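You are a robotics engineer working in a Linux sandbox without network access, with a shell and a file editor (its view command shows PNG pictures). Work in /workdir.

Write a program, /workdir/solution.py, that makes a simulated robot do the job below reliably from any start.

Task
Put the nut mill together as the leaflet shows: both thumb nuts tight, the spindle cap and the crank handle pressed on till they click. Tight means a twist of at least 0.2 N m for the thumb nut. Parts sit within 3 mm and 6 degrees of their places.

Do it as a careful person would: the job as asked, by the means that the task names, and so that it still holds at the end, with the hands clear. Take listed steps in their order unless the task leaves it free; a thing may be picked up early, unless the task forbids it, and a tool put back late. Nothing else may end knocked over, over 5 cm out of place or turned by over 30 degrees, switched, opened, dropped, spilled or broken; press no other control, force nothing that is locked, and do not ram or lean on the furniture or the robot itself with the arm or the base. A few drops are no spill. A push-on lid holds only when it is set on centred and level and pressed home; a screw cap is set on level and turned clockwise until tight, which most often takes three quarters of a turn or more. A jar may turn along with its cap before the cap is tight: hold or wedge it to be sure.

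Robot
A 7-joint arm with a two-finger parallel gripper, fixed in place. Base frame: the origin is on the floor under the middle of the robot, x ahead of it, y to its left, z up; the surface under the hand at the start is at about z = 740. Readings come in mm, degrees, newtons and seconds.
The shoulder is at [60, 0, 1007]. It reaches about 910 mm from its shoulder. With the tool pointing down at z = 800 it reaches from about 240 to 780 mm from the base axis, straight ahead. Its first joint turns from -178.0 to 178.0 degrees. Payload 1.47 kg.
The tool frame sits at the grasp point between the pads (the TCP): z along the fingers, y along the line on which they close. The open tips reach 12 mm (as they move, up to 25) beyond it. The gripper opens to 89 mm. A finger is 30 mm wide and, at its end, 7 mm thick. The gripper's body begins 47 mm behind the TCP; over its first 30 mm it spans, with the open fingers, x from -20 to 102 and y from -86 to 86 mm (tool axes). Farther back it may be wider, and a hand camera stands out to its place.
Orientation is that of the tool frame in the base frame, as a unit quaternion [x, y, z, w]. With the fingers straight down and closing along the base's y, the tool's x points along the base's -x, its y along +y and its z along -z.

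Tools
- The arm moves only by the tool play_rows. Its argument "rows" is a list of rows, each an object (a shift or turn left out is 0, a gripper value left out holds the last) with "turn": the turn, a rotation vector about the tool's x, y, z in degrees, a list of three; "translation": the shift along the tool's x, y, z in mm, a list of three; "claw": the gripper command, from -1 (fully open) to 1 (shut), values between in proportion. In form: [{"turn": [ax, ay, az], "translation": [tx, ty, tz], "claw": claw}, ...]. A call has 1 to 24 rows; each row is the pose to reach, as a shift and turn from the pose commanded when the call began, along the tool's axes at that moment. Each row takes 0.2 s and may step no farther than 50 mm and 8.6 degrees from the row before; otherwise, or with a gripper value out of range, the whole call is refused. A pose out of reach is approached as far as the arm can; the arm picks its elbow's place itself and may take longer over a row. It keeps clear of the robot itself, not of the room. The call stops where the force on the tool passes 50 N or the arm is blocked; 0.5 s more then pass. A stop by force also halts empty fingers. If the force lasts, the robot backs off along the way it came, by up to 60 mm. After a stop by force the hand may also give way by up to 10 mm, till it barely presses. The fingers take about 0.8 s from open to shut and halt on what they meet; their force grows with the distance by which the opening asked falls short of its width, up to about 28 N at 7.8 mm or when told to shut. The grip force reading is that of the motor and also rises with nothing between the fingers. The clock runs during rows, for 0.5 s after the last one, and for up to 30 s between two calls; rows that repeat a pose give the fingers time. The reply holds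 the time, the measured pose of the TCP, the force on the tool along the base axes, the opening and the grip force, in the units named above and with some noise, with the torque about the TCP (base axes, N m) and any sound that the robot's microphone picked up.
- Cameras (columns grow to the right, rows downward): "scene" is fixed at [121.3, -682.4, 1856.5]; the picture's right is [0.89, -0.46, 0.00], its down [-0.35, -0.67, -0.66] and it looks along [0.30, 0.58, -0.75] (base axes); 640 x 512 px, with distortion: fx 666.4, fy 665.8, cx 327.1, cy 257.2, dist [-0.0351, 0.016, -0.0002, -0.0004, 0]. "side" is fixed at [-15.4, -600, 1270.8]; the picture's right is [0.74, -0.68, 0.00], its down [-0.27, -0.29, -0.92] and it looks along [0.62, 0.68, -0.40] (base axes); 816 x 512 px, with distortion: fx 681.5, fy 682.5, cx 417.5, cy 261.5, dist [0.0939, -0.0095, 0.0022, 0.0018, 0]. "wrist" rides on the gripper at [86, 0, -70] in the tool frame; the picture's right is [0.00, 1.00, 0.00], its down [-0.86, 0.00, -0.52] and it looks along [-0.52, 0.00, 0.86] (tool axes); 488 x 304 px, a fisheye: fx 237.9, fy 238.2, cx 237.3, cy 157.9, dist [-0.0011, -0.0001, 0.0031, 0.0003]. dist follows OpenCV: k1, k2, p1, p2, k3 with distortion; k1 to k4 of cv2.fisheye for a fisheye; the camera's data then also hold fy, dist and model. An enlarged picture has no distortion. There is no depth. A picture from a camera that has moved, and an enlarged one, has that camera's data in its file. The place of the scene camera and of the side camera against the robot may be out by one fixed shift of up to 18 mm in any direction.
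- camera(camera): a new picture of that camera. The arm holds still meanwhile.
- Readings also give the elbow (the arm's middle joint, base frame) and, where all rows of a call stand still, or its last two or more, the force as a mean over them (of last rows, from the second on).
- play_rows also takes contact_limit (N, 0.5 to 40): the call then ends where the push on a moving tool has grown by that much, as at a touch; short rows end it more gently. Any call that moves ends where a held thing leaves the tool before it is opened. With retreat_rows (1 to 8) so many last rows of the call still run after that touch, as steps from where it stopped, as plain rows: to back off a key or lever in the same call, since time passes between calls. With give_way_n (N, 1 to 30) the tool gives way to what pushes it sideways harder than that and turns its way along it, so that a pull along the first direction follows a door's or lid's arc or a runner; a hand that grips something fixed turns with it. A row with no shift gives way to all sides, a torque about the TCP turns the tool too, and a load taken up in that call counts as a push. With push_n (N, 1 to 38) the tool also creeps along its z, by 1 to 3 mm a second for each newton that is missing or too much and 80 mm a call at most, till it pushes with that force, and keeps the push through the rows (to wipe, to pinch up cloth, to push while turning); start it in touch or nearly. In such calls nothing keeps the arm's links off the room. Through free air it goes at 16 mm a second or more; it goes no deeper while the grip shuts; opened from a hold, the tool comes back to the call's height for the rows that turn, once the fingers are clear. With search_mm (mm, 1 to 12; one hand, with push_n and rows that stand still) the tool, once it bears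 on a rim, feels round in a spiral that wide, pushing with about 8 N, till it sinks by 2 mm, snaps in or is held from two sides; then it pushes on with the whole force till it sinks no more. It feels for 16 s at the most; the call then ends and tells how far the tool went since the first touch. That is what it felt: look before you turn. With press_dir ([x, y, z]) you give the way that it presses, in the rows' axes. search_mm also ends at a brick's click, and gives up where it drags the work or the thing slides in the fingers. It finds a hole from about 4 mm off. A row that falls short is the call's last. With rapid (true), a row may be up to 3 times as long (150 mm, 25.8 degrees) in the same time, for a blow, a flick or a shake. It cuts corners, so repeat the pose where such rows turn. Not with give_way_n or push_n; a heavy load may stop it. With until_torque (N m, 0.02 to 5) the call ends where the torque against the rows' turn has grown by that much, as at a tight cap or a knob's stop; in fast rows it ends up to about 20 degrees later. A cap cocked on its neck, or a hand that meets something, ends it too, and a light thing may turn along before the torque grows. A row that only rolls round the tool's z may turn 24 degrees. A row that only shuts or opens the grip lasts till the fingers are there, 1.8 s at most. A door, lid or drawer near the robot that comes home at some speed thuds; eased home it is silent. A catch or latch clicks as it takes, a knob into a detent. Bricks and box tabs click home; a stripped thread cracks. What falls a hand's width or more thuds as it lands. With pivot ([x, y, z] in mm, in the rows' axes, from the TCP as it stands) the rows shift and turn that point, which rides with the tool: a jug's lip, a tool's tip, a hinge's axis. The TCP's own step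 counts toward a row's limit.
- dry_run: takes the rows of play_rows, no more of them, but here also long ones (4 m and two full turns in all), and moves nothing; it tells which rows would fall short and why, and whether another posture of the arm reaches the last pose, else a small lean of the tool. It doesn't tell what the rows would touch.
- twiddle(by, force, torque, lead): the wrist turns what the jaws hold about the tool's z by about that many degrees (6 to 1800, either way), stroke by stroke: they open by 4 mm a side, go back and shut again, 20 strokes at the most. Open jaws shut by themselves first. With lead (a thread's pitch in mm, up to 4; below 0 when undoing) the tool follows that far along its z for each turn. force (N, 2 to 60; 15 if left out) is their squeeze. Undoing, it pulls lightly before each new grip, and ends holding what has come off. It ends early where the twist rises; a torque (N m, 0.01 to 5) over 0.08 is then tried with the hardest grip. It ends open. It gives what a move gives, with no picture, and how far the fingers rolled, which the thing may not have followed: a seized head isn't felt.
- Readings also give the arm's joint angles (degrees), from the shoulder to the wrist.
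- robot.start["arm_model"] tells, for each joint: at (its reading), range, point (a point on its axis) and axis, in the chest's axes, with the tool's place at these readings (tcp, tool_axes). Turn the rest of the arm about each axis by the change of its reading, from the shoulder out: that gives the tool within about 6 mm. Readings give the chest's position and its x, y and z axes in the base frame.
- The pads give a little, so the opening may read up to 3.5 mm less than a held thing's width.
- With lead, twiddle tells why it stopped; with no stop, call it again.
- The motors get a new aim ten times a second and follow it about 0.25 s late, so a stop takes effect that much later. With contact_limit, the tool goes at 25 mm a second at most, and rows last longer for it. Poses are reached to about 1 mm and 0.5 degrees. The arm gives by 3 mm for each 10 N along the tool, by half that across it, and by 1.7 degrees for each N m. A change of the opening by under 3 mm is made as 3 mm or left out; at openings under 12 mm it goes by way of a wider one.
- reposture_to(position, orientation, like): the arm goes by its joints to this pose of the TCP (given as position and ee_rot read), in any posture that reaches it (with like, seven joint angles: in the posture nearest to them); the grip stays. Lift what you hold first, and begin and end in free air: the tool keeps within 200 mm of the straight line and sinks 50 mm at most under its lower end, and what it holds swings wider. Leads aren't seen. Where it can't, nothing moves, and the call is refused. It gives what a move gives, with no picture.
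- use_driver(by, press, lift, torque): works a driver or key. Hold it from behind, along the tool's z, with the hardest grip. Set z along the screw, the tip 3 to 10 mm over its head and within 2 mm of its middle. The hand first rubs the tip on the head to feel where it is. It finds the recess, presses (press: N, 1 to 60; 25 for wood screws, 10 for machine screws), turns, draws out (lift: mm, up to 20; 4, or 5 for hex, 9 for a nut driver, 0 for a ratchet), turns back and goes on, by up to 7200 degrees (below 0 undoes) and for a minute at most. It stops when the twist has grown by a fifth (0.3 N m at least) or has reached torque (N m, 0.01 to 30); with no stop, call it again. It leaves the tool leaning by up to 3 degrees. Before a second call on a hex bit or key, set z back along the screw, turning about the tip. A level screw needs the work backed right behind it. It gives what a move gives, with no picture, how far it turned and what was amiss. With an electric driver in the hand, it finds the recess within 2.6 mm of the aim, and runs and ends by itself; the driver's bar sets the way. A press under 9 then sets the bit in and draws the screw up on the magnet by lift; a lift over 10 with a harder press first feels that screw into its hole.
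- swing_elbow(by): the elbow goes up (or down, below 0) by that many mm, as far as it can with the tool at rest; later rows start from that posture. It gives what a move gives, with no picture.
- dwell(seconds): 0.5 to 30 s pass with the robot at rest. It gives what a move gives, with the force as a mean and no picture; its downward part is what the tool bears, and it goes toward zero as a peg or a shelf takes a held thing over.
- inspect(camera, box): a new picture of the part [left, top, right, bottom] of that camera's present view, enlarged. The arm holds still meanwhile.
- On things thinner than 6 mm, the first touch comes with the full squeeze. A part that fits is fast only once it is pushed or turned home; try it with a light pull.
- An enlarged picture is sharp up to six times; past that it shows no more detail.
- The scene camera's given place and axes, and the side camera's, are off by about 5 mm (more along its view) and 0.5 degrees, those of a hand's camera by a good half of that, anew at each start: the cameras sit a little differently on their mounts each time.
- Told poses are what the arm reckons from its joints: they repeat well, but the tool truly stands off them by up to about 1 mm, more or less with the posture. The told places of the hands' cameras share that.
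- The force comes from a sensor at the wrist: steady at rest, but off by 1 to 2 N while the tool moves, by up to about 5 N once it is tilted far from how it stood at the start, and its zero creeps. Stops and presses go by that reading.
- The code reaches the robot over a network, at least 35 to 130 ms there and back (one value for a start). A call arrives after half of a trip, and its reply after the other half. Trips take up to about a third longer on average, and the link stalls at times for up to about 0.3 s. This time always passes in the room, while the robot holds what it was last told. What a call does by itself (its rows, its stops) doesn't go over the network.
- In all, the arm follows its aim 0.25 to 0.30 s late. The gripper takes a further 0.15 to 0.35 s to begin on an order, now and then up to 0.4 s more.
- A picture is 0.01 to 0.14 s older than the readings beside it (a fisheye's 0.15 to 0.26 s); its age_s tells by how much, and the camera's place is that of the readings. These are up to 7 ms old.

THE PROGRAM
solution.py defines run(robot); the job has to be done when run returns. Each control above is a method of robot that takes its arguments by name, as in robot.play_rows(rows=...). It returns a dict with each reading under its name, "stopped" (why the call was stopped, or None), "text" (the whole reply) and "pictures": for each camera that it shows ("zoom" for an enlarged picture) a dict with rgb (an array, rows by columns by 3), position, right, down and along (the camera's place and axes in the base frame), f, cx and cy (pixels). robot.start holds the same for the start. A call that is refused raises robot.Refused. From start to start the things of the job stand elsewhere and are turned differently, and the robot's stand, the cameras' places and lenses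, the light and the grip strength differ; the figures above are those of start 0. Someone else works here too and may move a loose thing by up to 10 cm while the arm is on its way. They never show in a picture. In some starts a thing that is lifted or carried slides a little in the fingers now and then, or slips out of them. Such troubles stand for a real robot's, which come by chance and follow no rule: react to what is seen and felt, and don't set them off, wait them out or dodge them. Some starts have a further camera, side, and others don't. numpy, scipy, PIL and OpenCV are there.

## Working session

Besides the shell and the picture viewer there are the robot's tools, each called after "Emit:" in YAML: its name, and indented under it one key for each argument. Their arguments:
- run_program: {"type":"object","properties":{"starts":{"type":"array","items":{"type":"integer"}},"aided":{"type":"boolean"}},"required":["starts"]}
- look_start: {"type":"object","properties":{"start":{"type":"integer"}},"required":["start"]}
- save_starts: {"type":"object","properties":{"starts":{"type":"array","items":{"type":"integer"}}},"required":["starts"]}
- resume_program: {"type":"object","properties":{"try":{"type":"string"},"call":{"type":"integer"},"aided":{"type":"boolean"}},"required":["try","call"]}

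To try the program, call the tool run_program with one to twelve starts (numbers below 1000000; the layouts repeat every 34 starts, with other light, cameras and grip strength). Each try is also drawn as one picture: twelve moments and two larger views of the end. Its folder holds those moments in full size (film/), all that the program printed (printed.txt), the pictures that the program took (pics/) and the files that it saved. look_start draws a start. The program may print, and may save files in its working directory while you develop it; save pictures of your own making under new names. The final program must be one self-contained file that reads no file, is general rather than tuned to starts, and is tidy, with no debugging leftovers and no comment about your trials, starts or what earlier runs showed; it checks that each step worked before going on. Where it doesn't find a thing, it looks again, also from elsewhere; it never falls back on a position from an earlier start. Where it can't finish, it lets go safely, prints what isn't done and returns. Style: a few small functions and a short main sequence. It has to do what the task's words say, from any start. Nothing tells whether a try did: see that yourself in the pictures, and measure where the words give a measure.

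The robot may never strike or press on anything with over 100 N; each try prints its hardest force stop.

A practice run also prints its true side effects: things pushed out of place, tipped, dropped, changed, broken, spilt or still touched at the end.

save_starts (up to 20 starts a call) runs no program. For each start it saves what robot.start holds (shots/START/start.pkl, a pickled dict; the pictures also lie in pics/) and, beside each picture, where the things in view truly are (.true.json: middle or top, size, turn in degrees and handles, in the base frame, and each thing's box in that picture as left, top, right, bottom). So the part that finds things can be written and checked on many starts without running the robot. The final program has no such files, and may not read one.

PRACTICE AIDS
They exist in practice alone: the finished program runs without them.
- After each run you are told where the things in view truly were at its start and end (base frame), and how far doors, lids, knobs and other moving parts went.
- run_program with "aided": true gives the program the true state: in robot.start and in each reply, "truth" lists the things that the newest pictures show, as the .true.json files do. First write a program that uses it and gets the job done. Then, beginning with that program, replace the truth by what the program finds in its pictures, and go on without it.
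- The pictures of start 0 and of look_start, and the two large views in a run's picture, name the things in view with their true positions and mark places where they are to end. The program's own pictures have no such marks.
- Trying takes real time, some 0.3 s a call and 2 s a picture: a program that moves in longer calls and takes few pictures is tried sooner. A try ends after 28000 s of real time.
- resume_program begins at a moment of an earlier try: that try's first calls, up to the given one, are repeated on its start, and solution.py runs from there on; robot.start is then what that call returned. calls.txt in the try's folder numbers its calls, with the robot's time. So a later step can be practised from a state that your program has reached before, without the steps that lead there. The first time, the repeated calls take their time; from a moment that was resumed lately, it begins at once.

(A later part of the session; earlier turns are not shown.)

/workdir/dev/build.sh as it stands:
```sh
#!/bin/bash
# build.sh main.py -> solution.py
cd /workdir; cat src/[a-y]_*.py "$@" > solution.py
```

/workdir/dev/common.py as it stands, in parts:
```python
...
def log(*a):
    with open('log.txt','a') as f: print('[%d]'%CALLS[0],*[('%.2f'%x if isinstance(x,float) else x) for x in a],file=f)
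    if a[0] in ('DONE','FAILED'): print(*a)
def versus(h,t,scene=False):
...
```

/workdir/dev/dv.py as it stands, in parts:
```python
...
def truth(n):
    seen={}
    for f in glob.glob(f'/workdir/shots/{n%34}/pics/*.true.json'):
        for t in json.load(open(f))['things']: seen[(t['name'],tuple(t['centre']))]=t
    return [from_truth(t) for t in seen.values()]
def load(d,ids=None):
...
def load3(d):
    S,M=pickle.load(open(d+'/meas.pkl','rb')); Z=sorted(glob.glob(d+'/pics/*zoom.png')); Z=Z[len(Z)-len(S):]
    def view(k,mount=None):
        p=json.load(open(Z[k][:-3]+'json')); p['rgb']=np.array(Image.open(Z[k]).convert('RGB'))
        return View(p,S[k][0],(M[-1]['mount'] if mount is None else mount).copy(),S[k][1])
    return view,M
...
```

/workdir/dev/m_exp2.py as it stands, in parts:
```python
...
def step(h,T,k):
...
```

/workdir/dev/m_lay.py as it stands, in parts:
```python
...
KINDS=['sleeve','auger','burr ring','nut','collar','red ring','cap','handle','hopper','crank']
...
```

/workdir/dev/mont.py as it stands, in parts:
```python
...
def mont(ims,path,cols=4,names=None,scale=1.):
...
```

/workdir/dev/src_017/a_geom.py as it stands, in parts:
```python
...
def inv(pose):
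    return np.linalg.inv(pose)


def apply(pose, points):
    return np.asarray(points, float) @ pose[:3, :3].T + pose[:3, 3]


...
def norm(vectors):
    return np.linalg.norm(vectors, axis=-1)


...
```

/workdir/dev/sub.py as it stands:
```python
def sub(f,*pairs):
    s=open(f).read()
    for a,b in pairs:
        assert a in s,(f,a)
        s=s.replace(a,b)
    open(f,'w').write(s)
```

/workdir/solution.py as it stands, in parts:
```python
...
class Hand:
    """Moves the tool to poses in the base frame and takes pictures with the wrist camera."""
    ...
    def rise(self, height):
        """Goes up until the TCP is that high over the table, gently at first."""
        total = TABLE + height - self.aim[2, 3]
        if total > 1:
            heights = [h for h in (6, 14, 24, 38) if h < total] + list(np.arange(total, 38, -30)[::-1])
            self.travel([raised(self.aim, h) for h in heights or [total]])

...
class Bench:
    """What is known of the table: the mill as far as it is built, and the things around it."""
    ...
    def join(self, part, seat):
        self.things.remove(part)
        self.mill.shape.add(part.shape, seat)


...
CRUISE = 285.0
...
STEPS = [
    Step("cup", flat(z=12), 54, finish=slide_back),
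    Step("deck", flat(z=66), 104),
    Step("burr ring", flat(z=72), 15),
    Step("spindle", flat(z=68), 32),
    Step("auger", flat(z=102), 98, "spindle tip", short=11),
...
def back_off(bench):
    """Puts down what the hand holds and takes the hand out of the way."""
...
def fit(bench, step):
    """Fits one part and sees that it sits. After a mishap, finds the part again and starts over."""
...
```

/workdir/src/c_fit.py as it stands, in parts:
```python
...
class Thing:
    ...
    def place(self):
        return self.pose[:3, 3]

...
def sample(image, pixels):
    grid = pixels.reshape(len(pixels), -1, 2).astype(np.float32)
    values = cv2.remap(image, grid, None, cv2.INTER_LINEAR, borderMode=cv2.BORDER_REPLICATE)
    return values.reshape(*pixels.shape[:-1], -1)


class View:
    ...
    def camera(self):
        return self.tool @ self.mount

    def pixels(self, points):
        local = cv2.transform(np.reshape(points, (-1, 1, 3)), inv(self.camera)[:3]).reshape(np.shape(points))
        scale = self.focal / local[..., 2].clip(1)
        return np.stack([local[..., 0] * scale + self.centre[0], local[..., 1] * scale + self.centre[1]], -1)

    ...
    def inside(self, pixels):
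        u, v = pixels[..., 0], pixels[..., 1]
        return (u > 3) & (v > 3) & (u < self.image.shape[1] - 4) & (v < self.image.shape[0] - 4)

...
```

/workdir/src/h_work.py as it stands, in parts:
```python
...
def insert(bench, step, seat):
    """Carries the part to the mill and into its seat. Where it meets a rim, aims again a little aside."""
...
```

```bash
cd /workdir; cat dev/common.py dev/m_full.py dev/m_lay.py dev/dv.py dev/lint.sh; ls runs
```

```text
import pickle, json, os
from PIL import Image
np.set_printoptions(precision=2, suppress=True, linewidth=200)
NAMES={'nut mill base':'base','meal cup':'cup','mill deck':'deck','burr ring':'burr ring','burr spindle':'spindle','feed auger':'auger','copper hopper':'hopper','spacer sleeve':'sleeve','mill bridge':'bridge','blue thrust collar':'collar','red setting ring':'red ring','mill crank':'crank','thumb nut':'nut','spindle cap':'cap','handle':'handle'}
def from_truth(t):
    k=NAMES[t['name']]; off={'cup':(0,11,0),'crank':(-32.75,0,0)}.get(k,(0,0,0))
    return Thing(k,flat(t['centre'][0],t['centre'][1],t['foot_top_z'][0],t['yaw'])@frame(off))
CALLS=[0]
class Counted:
    def __init__(s,r): s.r=r; s.start=r.start; s.Refused=r.Refused
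    def __getattr__(s,n):
        def f(**k):
            out=getattr(s.r,n)(**k); CALLS[0]+=1; return out
        return f
def shot(view,things,others,name):
    im=np.clip(np.exp(view.image)-20,0,255).astype(np.uint8).copy()
    for t in things:
        rows=view.edges(t,others)
        for u,v in view.pixels(apply(t.pose,rows[:,:3])) if len(rows) else (): im[int(round(v)),int(round(u))]=(255,0,255)
    Image.fromarray(im).save('o%03d_%s.png'%(CALLS[0],name.replace(' ','_')))
def extra(h): return [l for l in h.reply['text'].split('\n') if l.split(':')[0] not in('truth','stops so far','t','position','ee_rot','contact_force','mean force','torque','gripper_width','gripper_force','joint angles','elbow','chest position','chest axes') and not l.startswith('joints allow') and 'changed by as much as was asked' not in l]
def log(*a):
    with open('log.txt','a') as f: print('[%d]'%CALLS[0],*[('%.2f'%x if isinstance(x,float) else x) for x in a],file=f)
    if a[0] in ('DONE','FAILED'): print(*a)
def versus(h,t,scene=False):
    tr=h.robot.camera(camera='scene').get('truth',[]) if scene and AIDED[0] else h.reply.get('truth',[])
    k=t.kind
    c=[x for x in tr if NAMES.get(x['name'])==k]
    if not c: return ''
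    x=min(c,key=lambda x:norm(np.array(x['centre'])-t.place)); p=from_truth(x)
    if scene:
        b=[from_truth(y) for y in tr if y['name']=='nut mill base']
        return 'TRUE %s tilt %s yaw %s'%((inv(b[0].pose)@p.pose)[:3,3].round(1) if b else x['centre'],x['tilt'],wrap(x['yaw']-yaw_of(b[0].pose)).round() if b else '')
    return 'err %s t%s'%(((t.middle-x['centre']) if t.lying else (t.place-p.place)).round(1),x['tilt'])
AIDED=[False]
def save(bench,k):
    h=bench.hand
    pickle.dump((CALLS[0],k,{a:v for a,v in h.__dict__.items() if a not in('robot','reply')},[(t.kind,t.pose,t.shape.__dict__ if t.kind=='base' else None) for t in bench.things],None,{a:v for a,v in bench.__dict__.items() if a not in ('hand','things','mill','area','stand')}),open('state%02d.pkl'%k,'wb')); log('=== step',k,'t',h.reply['t'])
def restore(robot,f):
    CALLS[0],k,d,ts,pts,rest=pickle.load(open(f,'rb')); h=Hand.__new__(Hand); h.__dict__.update(d); h.robot=robot; h.reply=robot.start
    b=Bench.__new__(Bench); b.__dict__.update(rest); b.hand=h; b.things=[]
    for kind,p,sd in ts:
        t=Thing(kind,p)
        if sd:
            t.shape=base_shape(); b.mill=t; h.clicked=False
            for s in STEPS[:k]: t.shape.add(SHAPES[s.kind],s.seat)
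        if kind=='stand': b.stand=t
        b.things.append(t)
    return b,k

MEAS=[]; FINDS=[]
def note(b,t,before,score,others):
    h=b.hand
    MEAS.append(dict(shot=len(SHOTS)-1,call=CALLS[0],kind=t.kind,before=before,after=t.pose.copy(),score=score,others=[(o.kind,o.pose.copy()) for o in others],load=h.load is t,pads=getattr(h,'pads',None),truth=h.reply.get('truth'),step=STEP[0],mount=h.mount.copy()))
STEP=[0]
RESUME=None
def run(robot):
    AIDED[0]='truth' in robot.start
    robot=Counted(robot)
    try:
        bench,first=restore(robot,RESUME) if RESUME else (Bench(Hand(robot)),0)
        for k in range(first,len(STEPS)):
            STEP[0]=k; save(bench,k); fit(bench,STEPS[k])
        log('DONE')
    except Mishap as m: log('FAILED',m)
    finally: pickle.dump((SHOTS,MEAS),open('meas.pkl','wb')); pickle.dump(FINDS,open('finds.pkl','wb'))
RESUME=None
KINDS=['sleeve','auger','burr ring','nut','collar','red ring','cap','handle','hopper','crank']
def lay(bench,part,rng):
    hand=bench.hand; room=bench.room(part); hold=HOLDS[part.kind][0]
    if part.kind=='crank': hold=Hold(8,17,PIN,0,180)
    if part.kind=='spindle': hold=Hold(10,70)
    op=open_for(hold.width); tools=[t@flat(yaw=180) for t in next(top_grips([hold],[30]))[2]]
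    c=[room.cost(part.pose@t,op) for t in tools]; k=int(np.argmin(c))
    if not np.isfinite(c[k]): return False
    tool=tools[k]; body=np.r_[apply(inv(tool),part.shape.skin),gripper_shape(op).skin]
    opts=[]
    for pl in [p for r in room.places(Thing(part.kind,LYING[part.kind][0]))[:4] for p in r]:
        t=hand_pose((0,0,0),bearing(-pl[:3,2]),58); mid=Thing(part.kind,t@inv(tool)).middle
        t[:2,3]=Thing(part.kind,pl).middle[:2]-mid[:2]; t[2,3]=TABLE+2-(body@t[2,:3]).min()
        if room.cost(t,op)<6: opts.append(t)
    if not opts: return False
    t=opts[rng.integers(len(opts))]
    take(bench,part,Grip(0,hold.width,tool,None)); carry_over(bench,t@hand.held); hand.line(raised(t,25)); hand.feel(t,4,5); hand.release(); hand.rise(CRUISE)
    return True
def relay(bench,part,rng):
    room=bench.room(part); pl=[p for r in room.places(part) for p in r]; rng.shuffle(pl)
    for p in pl[:20]:
        if grip:=plan_grip(part,[p],room,shifting_grips(part)):
            take(bench,part,grip); set_down(bench,p); bench.hand.rise(CRUISE); return
def run(robot):
    AIDED[0]='truth' in robot.start
    robot=Counted(robot)
    try:
        bench,first=restore(robot,RESUME) if RESUME else (Bench(Hand(robot)),0)
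        rng=np.random.default_rng(int(bench.mill.place[0])); hand=bench.hand
        for kind in KINDS:
            part=bench.part(kind)
            try:
                bench.relax_arm()
                if not lay(bench,part,rng): log('NOLAY',kind); continue
                log('LAY',kind,versus(hand,part,True))
                bench.search(part); log('FOUND',kind,part.lying,part.middle,versus(hand,part,True))
                if part.lying and rng.random()<0.4: relay(bench,part,rng); log('RELAID',versus(hand,part,True))
                step=next(s for s in STEPS if s.kind==kind)
                for _ in range(3):
                    bench.relax_arm()
                    if part.lying: make_room(bench,part,turns_of(kind,bench.mill.pose@step.seat@flat(z=step.short)))
                log('STOOD',kind,(inv(bench.mill.pose)@part.pose)[:3,3],versus(hand,part,True))
            except Mishap as m:
                log('MISHAP',m,versus(hand,part,True)); back_off(bench)
        for k in range(first,4):
            STEP[0]=k; save(bench,k)
            if k==3:
                part=bench.part('spindle'); log('LAY spindle',lay(bench,part,rng),versus(hand,part,True)); bench.search(part)
                mount(bench,STEPS[3],part); log('END',versus(hand,part,True))
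            else: fit(bench,STEPS[k])
        log('DONE')
    except Mishap as m: log('FAILED',m)
    finally: pickle.dump((SHOTS,MEAS),open('meas.pkl','wb')); pickle.dump(FINDS,open('finds.pkl','wb'))
import sys,pickle,glob,json; sys.path.insert(0,'/workdir/dev')
from mont import *
import numpy as np
np.set_printoptions(precision=2, suppress=True, linewidth=200)
for f in sorted(glob.glob('/workdir/src/[a-y]_*.py')): exec(compile(open(f).read(),f,'exec'))
NAMES={'nut mill base':'base','meal cup':'cup','mill deck':'deck','burr ring':'burr ring','burr spindle':'spindle','feed auger':'auger','copper hopper':'hopper','spacer sleeve':'sleeve','mill bridge':'bridge','blue thrust collar':'collar','red setting ring':'red ring','mill crank':'crank','thumb nut':'nut','spindle cap':'cap','handle':'handle'}
def from_truth(t):
    k=NAMES[t['name']]; off={'cup':(0,11,0),'crank':(-32.75,0,0)}.get(k,(0,0,0))
    return Thing(k,flat(t['centre'][0],t['centre'][1],t['foot_top_z'][0],t['yaw'])@frame(off))
def read_pose(r):
    T=np.eye(4); T[:3,:3]=Rotation.from_quat(r['ee_rot']).as_matrix(); T[:3,3]=r['position']; return T
def overlay(view,things,others=(),up=2):
    im=np.clip(np.exp(view.image)-20,0,255).astype(np.uint8); im=cv2.resize(im,None,fx=up,fy=up,interpolation=cv2.INTER_CUBIC)
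    for t in things:
        rows=view.edges(t,others)
        if len(rows):
            for u,v in (view.pixels(apply(t.pose,rows[:,:3]))+0.5)*up-0.5: cv2.circle(im,(int(round(u)),int(round(v))),1,(255,0,255),-1)
    return im
def residuals(things,views,others=(),reach=0.6,show=True):
    import collections
    D=collections.defaultdict(list)
    for v in views:
        for t in things:
            rows=v.edges(t,others); tags=v.tags
            if len(rows)<4: continue
            px,n=v.normals(t.pose,rows); g,w=v.gaps(px,n,max(reach*v.scale(t.place),1.5))
            def sl(d): return ((v.pixels(apply(t.pose,rows[:,:3]+0.1*d))-px)*n).sum(1)*10
            out=np.zeros((len(rows),3))
            for i,(r,tag) in enumerate(zip(rows,tags)):
                if tag[0]=='circle': out[i,:2]=r[:2]-tag[3:5]
                elif tag[0]=='cone': out[i,:2]=r[:2]-tag[1:3]
                elif abs(r[5])>.5: out[i,0]=np.sign(r[0])
                else:
                    out[i,:2]=np.abs([r[4],r[3]])*np.sign(r[:2])
            out/=norm(out)[:,None]+1e-9
            a,b=sl(out),sl(np.array([0,0,1.]))
            for i,tag in enumerate(tags): D[(t.kind,tag)].append((a[i],b[i],g[i],w[i],v.scale(t.place)))
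    for k,l in D.items():
        a,b,g,w,s=np.array(l).T; A=np.c_[a,b]/s[:,None]; g=g/s; x=np.zeros(2)
        for it in range(8):
            W=w/(1+((g-A@x)/(0.5 if it<2 else 0.15))**2); x=np.linalg.solve(A.T@(A*W[:,None])+np.diag([.02,.05]),A.T@(g*W))
        if len(l)>=10: print(k,'n',len(l),'w %.2f'%w.mean(),'dr %.2f dz %.2f'%tuple(x),'mad %.2f'%np.median(abs(g-A@x)))
def truth(n):
    seen={}
    for f in glob.glob(f'/workdir/shots/{n%34}/pics/*.true.json'):
        for t in json.load(open(f))['things']: seen[(t['name'],tuple(t['centre']))]=t
    return [from_truth(t) for t in seen.values()]
def load(d,ids=None):
    import re
    n=int(re.search(r'start(\d+)',d).group(1))
    s=pickle.load(open(f'/workdir/shots/{n}/start.pkl','rb'))
    told=inv(read_pose(s))@camera_pose(s['pictures']['wrist']); mount=told.copy(); V=[]
    for k,f in enumerate(sorted(glob.glob(d+'/pics/*zoom.png'))):
        if ids is not None and k not in ids: V.append(None); continue
        p=json.load(open(f[:-3]+'json')); p['rgb']=np.array(Image.open(f).convert('RGB'))
        V.append(View(p,camera_pose(p)@inv(told),mount,89))
    return n,told,mount,V
def calib(b,V,T=()):
    for v in V: pass
    snap(b,V,shift_grid(6,1,(-2,0,2)),T,blur=2)
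    return refine([b],V,T,calibrate=True,reaches=(6,5,4,3,2,2,1.2,1.2,.8,.5,.5))

def load2(d):
    told,S=pickle.load(open(d+'/shots.pkl','rb')); mount=told.copy(); V=[]
    for f,(pose,op) in zip(sorted(glob.glob(d+'/pics/*zoom.png')),S):
        p=json.load(open(f[:-3]+'json')); p['rgb']=np.array(Image.open(f).convert('RGB'))
        V.append(View(p,pose,mount,op))
    return told,mount,V
def load3(d):
    S,M=pickle.load(open(d+'/meas.pkl','rb')); Z=sorted(glob.glob(d+'/pics/*zoom.png')); Z=Z[len(Z)-len(S):]
    def view(k,mount=None):
        p=json.load(open(Z[k][:-3]+'json')); p['rgb']=np.array(Image.open(Z[k]).convert('RGB'))
        return View(p,S[k][0],(M[-1]['mount'] if mount is None else mount).copy(),S[k][1])
    return view,M
def mill_at(step,pose):
    sh=base_shape()
    for s in STEPS[:step]: sh.add(SHAPES[s.kind],s.seat)
    return Thing('base',pose,sh)
def others_of(m): return [mill_at(m['step'],p) if k=='base' else Thing(k,p) for k,p in m['others']]
def log(*a): pass
def state(f):
    _,k,d,ts,pts,rest=pickle.load(open(f,'rb')); T=[]
    for kind,p,sd in ts:
        t=Thing(kind,p)
        if sd: t.shape=Shape(); t.shape.__dict__.update(sd)
        T.append(t)
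    return T,(rest if pts is None else ConvexHull(pts)),d
python3 - <<'F'
import ast,builtins
t=ast.parse(open('/workdir/solution.py').read())
d=set(dir(builtins))
for n in ast.walk(t):
    if isinstance(n,(ast.FunctionDef,ast.ClassDef)): d.add(n.name)
    elif isinstance(n,ast.arg): d.add(n.arg)
    elif isinstance(n,ast.Name) and isinstance(n.ctx,ast.Store): d.add(n.id)
    elif isinstance(n,ast.alias): d.add((n.asname or n.name).split('.')[0])
    elif isinstance(n,ast.ExceptHandler) and n.name: d.add(n.name)
print('undefined:',{n.id for n in ast.walk(t) if isinstance(n,ast.Name) and n.id not in d})
F
001_start0
003_start0
004_start0
005_start0
006_start0
006_start8
007_start0
008_start0
009_start0
009_start1
009_start11
009_start12
009_start14
009_start2
009_start4
009_start6
009_start8
009_start9
010_start0
011_start0
011_start4
011_start6
011_start9
012_start0
012_start4
012_start6
013_start0
014_start0
014_start4
014_start9
015_start1
015_start2
015_start6
015_start9
016_start9
017_start10
017_start11
017_start12
017_start13
017_start14
017_start15
017_start16
017_start2
017_start3
017_start5
017_start7
017_start8
018_start0
019_start0
019_start1
019_start4
019_start6
020_start0
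020_start1
020_start6
020_start9
```

```bash
cd /workdir; ls shots | tr '\n' ' '; ls shots/3/pics; cat dev/mont.py; python3 -c "
import json
d=json.load(open('shots/3/pics/'+sorted(__import__('os').listdir('shots/3/pics'))[2]))
print([ (t['name']) for t in d['things']])
"; du -sh runs; df -h /workdir | tail -1
```

```text
0 1 10 11 12 13 14 15 16 2 3 4 5 6 7 8 9 000_scene.json
000_scene.png
000_scene.true.json
000_side.json
000_side.png
000_side.true.json
000_wrist.json
000_wrist.png
000_wrist.true.json
from PIL import Image, ImageDraw
import numpy as np
def mont(ims,path,cols=4,names=None,scale=1.):
    ims=[Image.fromarray(i) if isinstance(i,np.ndarray) else (Image.open(i).convert('RGB') if isinstance(i,str) else i) for i in ims]
    if scale!=1: ims=[i.resize((int(i.width*scale),int(i.height*scale)),Image.LANCZOS) for i in ims]
    w=max(i.width for i in ims); h=max(i.height for i in ims)
    im=Image.new('RGB',(w*min(cols,len(ims)),h*((len(ims)+cols-1)//cols))); d=ImageDraw.Draw(im)
    for k,i in enumerate(ims):
        im.paste(i,(k%cols*w,k//cols*h))
        if names: d.text((k%cols*w+3,k//cols*h+3),str(names[k]),fill=(255,0,255))
    im.save(path)
['nut mill base', 'meal cup', 'mill deck', 'burr ring', 'burr spindle', 'feed auger', 'copper hopper', 'spacer sleeve', 'spacer sleeve', 'mill bridge', 'blue thrust collar', 'red setting ring', 'mill crank', 'thumb nut', 'thumb nut', 'spindle cap']
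3.3G	runs
/dev/vda        252G  4.8G   77G   6% /
```

```bash
cd /workdir; ls runs/017_start3 | head -30; ls runs/017_start3/pics | head -40; ls runs/017_start3/film
```

```text
calls.txt
film
film.png
log.txt
meas.pkl
o062_cup.png
o064_cup.png
o068_cup.png
o072_cup.png
o073_base.png
o075_base.png
o076_cup.png
o089_cup.png
o093_deck.png
o095_deck.png
o099_deck.png
o103_deck.png
o104_base.png
o106_base.png
o107_deck.png
o117_deck.png
o121_burr_ring.png
o123_burr_ring.png
o127_burr_ring.png
o131_burr_ring.png
o132_base.png
o134_base.png
o135_burr_ring.png
o145_burr_ring.png
o149_spindle.png
000_scene.json
000_scene.png
000_side.json
000_side.png
000_wrist.json
000_wrist.png
005_zoom.json
005_zoom.png
006_zoom.json
006_zoom.png
008_zoom.json
008_zoom.png
009_zoom.json
009_zoom.png
012_zoom.json
012_zoom.png
013_zoom.json
013_zoom.png
015_zoom.json
015_zoom.png
016_zoom.json
016_zoom.png
019_zoom.json
019_zoom.png
020_zoom.json
020_zoom.png
022_zoom.json
022_zoom.png
023_zoom.json
023_zoom.png
025_zoom.json
025_zoom.png
026_zoom.json
026_zoom.png
029_zoom.json
029_zoom.png
030_zoom.json
030_zoom.png
032_zoom.json
032_zoom.png
00_0s.png
01_37s.png
02_115s.png
03_189s.png
04_256s.png
05_346s.png
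06_440s.png
07_620s.png
08_881s.png
09_1049s.png
10_1124s.png
11_1182s.png
```

```bash
cd /workdir; cat > dev/t_x.py <<'E'
from dv import *
ims=[]
for n in (2,3,5,7,8,10,11,12,13,14,15,16):
    d=f'runs/017_start{n}'
    view,M=load3(d)
    _,k,hd,ts,pts,rest=pickle.load(open(d+'/state00.pkl','rb'))
    L=[p for kind,p,sd in ts if kind=='leaflet'][0]
    u,v=np.meshgrid(np.arange(-215,215,0.45),np.arange(230,0,-0.45))
    P=apply(L,np.dstack([u,v*0.5,v*0.866]))
    best=np.zeros(u.shape); out=np.zeros(u.shape+(3,),np.uint8)
    for k in range(32):
        V=view(k); px=V.pixels(P); ok=V.inside(px)&(apply(inv(V.camera),P)[...,2]>10)
        s=ok*1000/norm(P-V.camera[:3,3]); im=np.clip(np.exp(sample(V.image,px))-20,0,255)
        out[s>best]=im[s>best]; best=np.maximum(best,s)
    ims.append(out)
mont(ims,'/tmp/leaf.png',cols=3,scale=0.6)
E
python3 dev/t_x.py
```

```text
(no output)
```

View /tmp/leaf.png

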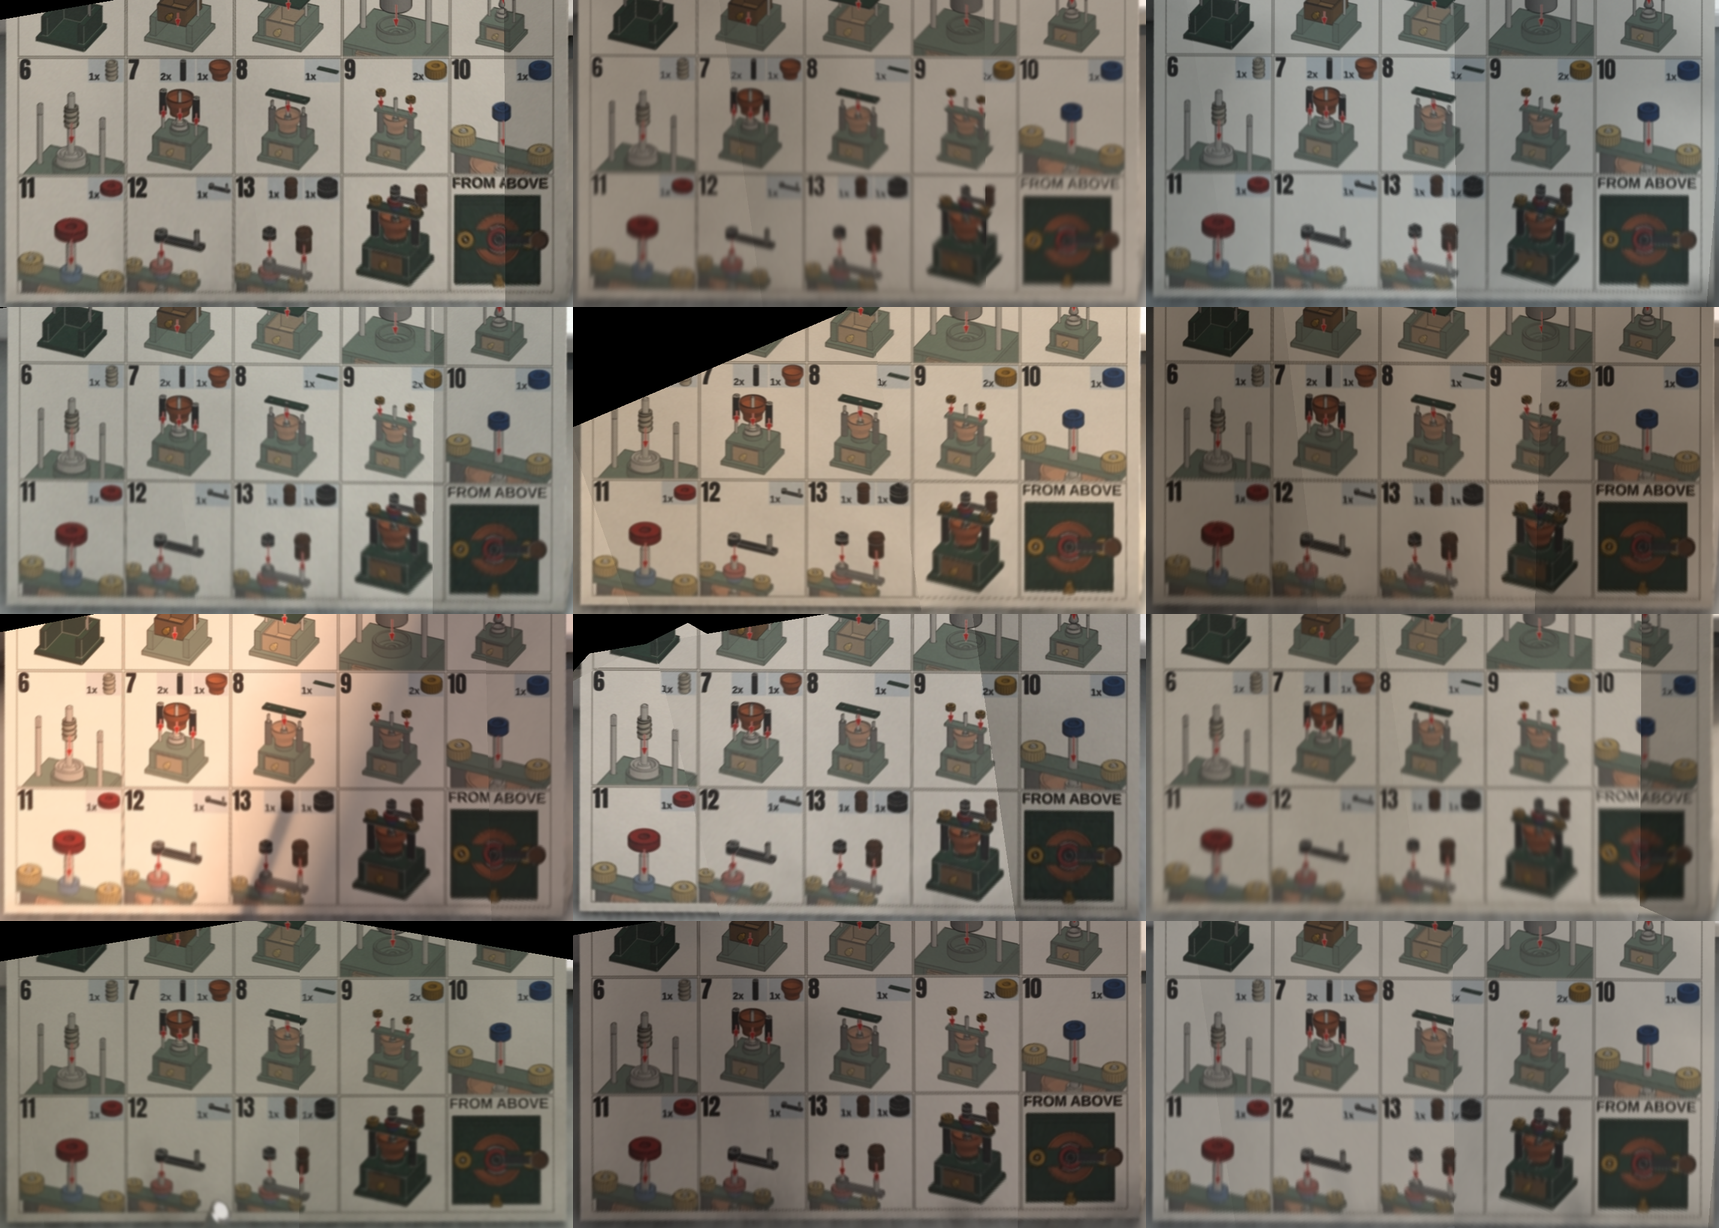

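```bash
cd /workdir; cat > src/z_main.py <<'E'
def run(robot):
    hand, bench, todo = Hand(robot), None, list(STEPS)
    try:
        bench = Bench(hand)
        while todo:
            fit(bench, todo[0])
            todo.pop(0)
        print("The mill is put together.")
    except Mishap as mishap:
        print(f"Stopping: {mishap}. Not fitted: {', '.join(step.kind for step in todo)}.")
        with contextlib.suppress(Mishap):
            back_off(bench) if bench else hand.rise(CRUISE)
E
cat > dev/release.sh <<'E'
#!/bin/bash
cd /workdir; cat src/[a-z]_*.py | grep -v '# dev$' > solution.py; bash dev/lint.sh; wc solution.py
E
bash dev/release.sh; grep -n "log(\|SHOTS\|FINDS\|tags" solution.py
```

```text
undefined: set()
 1413  8087 65788 solution.py
353:        self.image = cv2.GaussianBlur(np.log(picture["rgb"].astype(np.float32) + 20), (0, 0), 0.75)
```

```bash
cd /workdir; cat > dev/t_x.py <<'E'
from dv import *
print({n:tuple(int(v) for v in [t for t in truth(n) if t.kind=='base'][0].place[:2]) for n in range(17)})
E
python3 dev/t_x.py; for n in 0 1 6 9; do echo == $n; grep -E "LAY|FOUND|STOOD|MISHAP|END|RELAID" runs/020_start$n/log.txt | cut -c1-150; done
```

```text
{0: (516, 129), 1: (438, 68), 2: (596, 113), 3: (530, 110), 4: (530, 60), 5: (533, 9), 6: (593, 10), 7: (574, 91), 8: (564, -27), 9: (577, 153), 10: (527, 128), 11: (574, 161), 12: (564, 126), 13: (520, 136), 14: (598, 68), 15: (610, 61), 16: (527, -4)}
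== 0
[71] MISHAP the part has slipped out of the fingers TRUE [151.3 213.7   0. ] tilt 0 yaw -37.0
[93] LAY auger TRUE [252.4  34.4  -4. ] tilt 90 yaw -122.0
[108] FOUND auger True [ 547.04 -122.97  749.5 ] TRUE [252.4  34.4  -4. ] tilt 90 yaw -122.0
[129] RELAID TRUE [275.7 133.8  -4. ] tilt 90 yaw 88.0
[176] STOOD auger [282.77 136.45  -0.  ] TRUE [281.7 136.9   0. ] tilt 0 yaw -119.0
[194] LAY burr ring TRUE [-205.9   47.4   -4. ] tilt 90 yaw -59.0
[209] FOUND burr ring False [478.   690.   754.25] TRUE [-205.9   47.4   -4. ] tilt 90 yaw -59.0
[212] STOOD burr ring [-559.69  -47.59   -0.  ] TRUE [-205.9   47.4   -4. ] tilt 90 yaw -59.0
[231] LAY nut TRUE [-84.  115.6   0. ] tilt 180 yaw -53.0
[246] FOUND nut False [634.   212.   747.25] TRUE [-84.  115.6   0. ] tilt 180 yaw -53.0
[249] STOOD nut [-83.97 115.21  -0.  ] TRUE [-84.  115.6   0. ] tilt 180 yaw -53.0
[267] LAY collar TRUE [258.1  56.5   0. ] tilt 180 yaw -45.0
[282] FOUND collar False [ 569.   -130.    746.25] TRUE [258.1  56.5   0. ] tilt 180 yaw -45.0
[285] STOOD collar [258.93  55.1   -0.  ] TRUE [258.1  56.5   0. ] tilt 180 yaw -45.0
[304] LAY red ring TRUE [204.8  70.6  -7. ] tilt 90 yaw 61.0
[319] FOUND red ring True [584.22 -77.8  758.  ] TRUE [204.8  70.6  -7. ] tilt 90 yaw 61.0
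[333] MISHAP the arm does not get there TRUE [-85.5  30.5 212. ] tilt 172 yaw 108.0
[364] LAY cap TRUE [-150.1   61.4   -4. ] tilt 90 yaw 139.0
[379] FOUND cap False [581. 278. 749.] TRUE [-150.1   61.4   -4. ] tilt 90 yaw 139.0
[380] STOOD cap [-149.2    61.28   -0.  ] TRUE [-150.1   61.4   -4. ] tilt 90 yaw 139.0
[398] LAY handle 
[413] FOUND handle True [468.34  16.06 753.83] 
[414] RELAID 
[417] MISHAP the handle cannot be gripped where it is 
[436] LAY hopper TRUE [199.7 -40.5 -18. ] tilt 72 yaw 61.0
== 1
[78] LAY sleeve TRUE [ -35.6 -195.1   -3. ] tilt 90 yaw 44.0
[93] FOUND sleeve True [635.8   92.81 749.4 ] TRUE [ -35.6 -195.1   -3. ] tilt 90 yaw 44.0
[134] STOOD sleeve [  80.51 -163.22   -0.  ] 
[153] LAY auger 
[168] FOUND auger True [537.03 157.96 749.5 ] 
[192] STOOD auger [-253.84  -10.05   -0.  ] 
[210] LAY burr ring 
[225] FOUND burr ring False [ 867.   -428.    754.25] 
[228] STOOD burr ring [-603.1  -258.12   -0.  ] 
[247] LAY nut 
[262] FOUND nut True [ 642.99 -136.99  753.4 ] 
[270] MISHAP something is in the way of the nut 
[292] LAY collar 
[307] FOUND collar False [591.   116.   746.25] 
[310] STOOD collar [  -1.14 -159.37   -0.  ] 
[328] LAY red ring 
[343] FOUND red ring True [673.2 -84.8 758. ] 
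[367] STOOD red ring [  18.21 -227.4    -0.  ] 
[385] LAY cap 
[400] FOUND cap False [ 571. -120.  749.] 
[401] STOOD cap [-220.07  -69.     -0.  ] 
[420] LAY handle 
[435] FOUND handle False [600.   415.   761.75] 
[438] STOOD handle [ 281.17 -258.28   -0.  ] 
[456] LAY hopper 
== 6
[78] LAY sleeve TRUE [ -89.2 -110.7   -4. ] tilt 90 yaw 67.0
[93] FOUND sleeve True [494.8  113.81 749.4 ] TRUE [ -89.2 -110.7   -4. ] tilt 90 yaw 67.0
[138] STOOD sleeve [124.94 -99.67  -0.  ] TRUE [124.1 -99.6   0. ] tilt 180 yaw 12.0
[156] LAY auger TRUE [ -67.  -127.1   -1. ] tilt 90 yaw -22.0
[171] FOUND auger True [476.03  93.96 749.5 ] TRUE [ -67.  -127.1   -1. ] tilt 90 yaw -22.0
[216] STOOD auger [ -64.22 -118.3    -0.  ] TRUE [ -66.1 -117.9    0. ] tilt 180 yaw -95.0
[236] LAY burr ring TRUE [118.9 -40.8  -5. ] tilt 90 yaw 126.0
[300] FOUND burr ring False [528.   647.   754.25] TRUE [118.9 -40.8  -5. ] tilt 90 yaw 126.0
[303] STOOD burr ring [-622.24 -144.79   -0.  ] TRUE [118.9 -40.8  -5. ] tilt 90 yaw 126.0
[317] MISHAP the arm does not get there TRUE [104.6 -39.5  42. ] tilt 89 yaw -86.0
[340] LAY collar TRUE [-110.9 -171.8    0. ] tilt 180 yaw -119.0
[355] FOUND collar False [437.   142.   746.25] TRUE [-110.9 -171.8    0. ] tilt 180 yaw -119.0
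[358] STOOD collar [-109.85 -172.38   -0.  ] TRUE [-110.9 -171.8    0. ] tilt 180 yaw -119.0
[376] LAY red ring TRUE [-134.4  -95.1   -7. ] tilt 90 yaw 8.0
[391] FOUND red ring True [514.99 155.99 758.  ] TRUE [-134.4  -95.1   -7. ] tilt 90 yaw 8.0
[434] STOOD red ring [-132.44  -96.6    -0.  ] TRUE [-134.5  -94.1    0. ] tilt 180 yaw 39.0
[448] MISHAP the arm does not get there TRUE [122.3 -36.4  49. ] tilt 89 yaw 80.0
[465] MISHAP the arm does not get there 
[489] LAY hopper TRUE [130.2  80.5 -15. ] tilt 72 yaw 175.0
== 9
[79] LAY sleeve TRUE [153.6 -83.7  -3. ] tilt 90 yaw 120.0
[94] FOUND sleeve True [496.8   -1.79 749.4 ] TRUE [153.6 -83.7  -3. ] tilt 90 yaw 120.0
[95] RELAID TRUE [153.6 -83.7  -3. ] tilt 90 yaw 120.0
[98] MISHAP the sleeve cannot be gripped where it is TRUE [153.6 -83.7  -3. ] tilt 90 yaw 120.0
[117] LAY auger TRUE [ -42.1 -121.3   -4. ] tilt 90 yaw 61.0
[132] FOUND auger True [454.95 192.98 749.5 ] TRUE [ -42.1 -121.3   -4. ] tilt 90 yaw 61.0
[157] STOOD auger [175.21  84.18  -0.  ] TRUE [174.5  85.    0. ] tilt 0 yaw -31.0
[176] LAY burr ring TRUE [ -38.  -115.4   -9. ] tilt 90 yaw 89.0
[191] FOUND burr ring False [461.   190.   754.25] TRUE [ -38.  -115.4   -9. ] tilt 90 yaw 89.0
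[194] STOOD burr ring [ -39.1  -115.29   -0.  ] TRUE [ -38.  -115.4   -9. ] tilt 90 yaw 89.0
[194] NOLAY nut
[212] LAY collar TRUE [-127.5  -27.8    0. ] tilt 0 yaw -121.0
[227] FOUND collar False [548.   281.   746.25] TRUE [-127.5  -27.8    0. ] tilt 0 yaw -121.0
[230] STOOD collar [-128.23  -26.36   -0.  ] TRUE [-127.5  -27.8    0. ] tilt 0 yaw -121.0
[230] NOLAY red ring
[249] LAY cap TRUE [ 116.6 -137.1   -4. ] tilt 90 yaw -60.0
[264] FOUND cap False [443.  34. 749.] TRUE [ 116.6 -137.1   -4. ] tilt 90 yaw -60.0
[265] STOOD cap [ 116.48 -136.62   -0.  ] TRUE [ 116.6 -137.1   -4. ] tilt 90 yaw -60.0
[283] LAY handle 
[298] FOUND handle False [547.   468.   761.75] 
[299] STOOD handle [-315.2   -23.37   -0.  ] 
[317] LAY hopper TRUE [108.1  61.1 -23. ] tilt 72 yaw -70.0
```

```bash
cd /workdir; python3 - <<'E'
import sys; sys.path.insert(0,'dev')
from sub import sub
sub('dev/m_lay.py',("KINDS=['sleeve','auger','burr ring','nut','collar','red ring','cap','handle','hopper','crank']",
"""BASES={0: (516, 129), 1: (438, 68), 2: (596, 113), 3: (530, 110), 4: (530, 60), 5: (533, 9), 6: (593, 10), 7: (574, 91), 8: (564, -27), 9: (577, 153), 10: (527, 128), 11: (574, 161), 12: (564, 126), 13: (520, 136), 14: (598, 68), 15: (610, 61), 16: (527, -4)}
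PLAN={0:['burr ring','cap','handle','spindle'],1:['hopper','crank','nut','cap'],3:['handle','sleeve','spindle'],4:['burr ring','hopper','red ring','collar'],6:['cap','handle','crank','spindle'],9:['sleeve','burr ring','auger','hopper']}"""),
("        for kind in KINDS:\n","        KINDS=PLAN[min(PLAN,key=lambda n:norm(bench.mill.place[:2]-BASES[n]))]\n        for kind in [k for k in KINDS if k!='spindle']:\n"),
("for k in range(first,4):","for k in range(first,4*('spindle' in KINDS)):"),
("    except Mishap as m: log('FAILED',m)","    except Mishap as m: log('FAILED',m,versus(hand,part,True))"))
E
bash dev/build.sh dev/common.py dev/m_lay.py; bash dev/lint.sh
```

```text
undefined: set()
```

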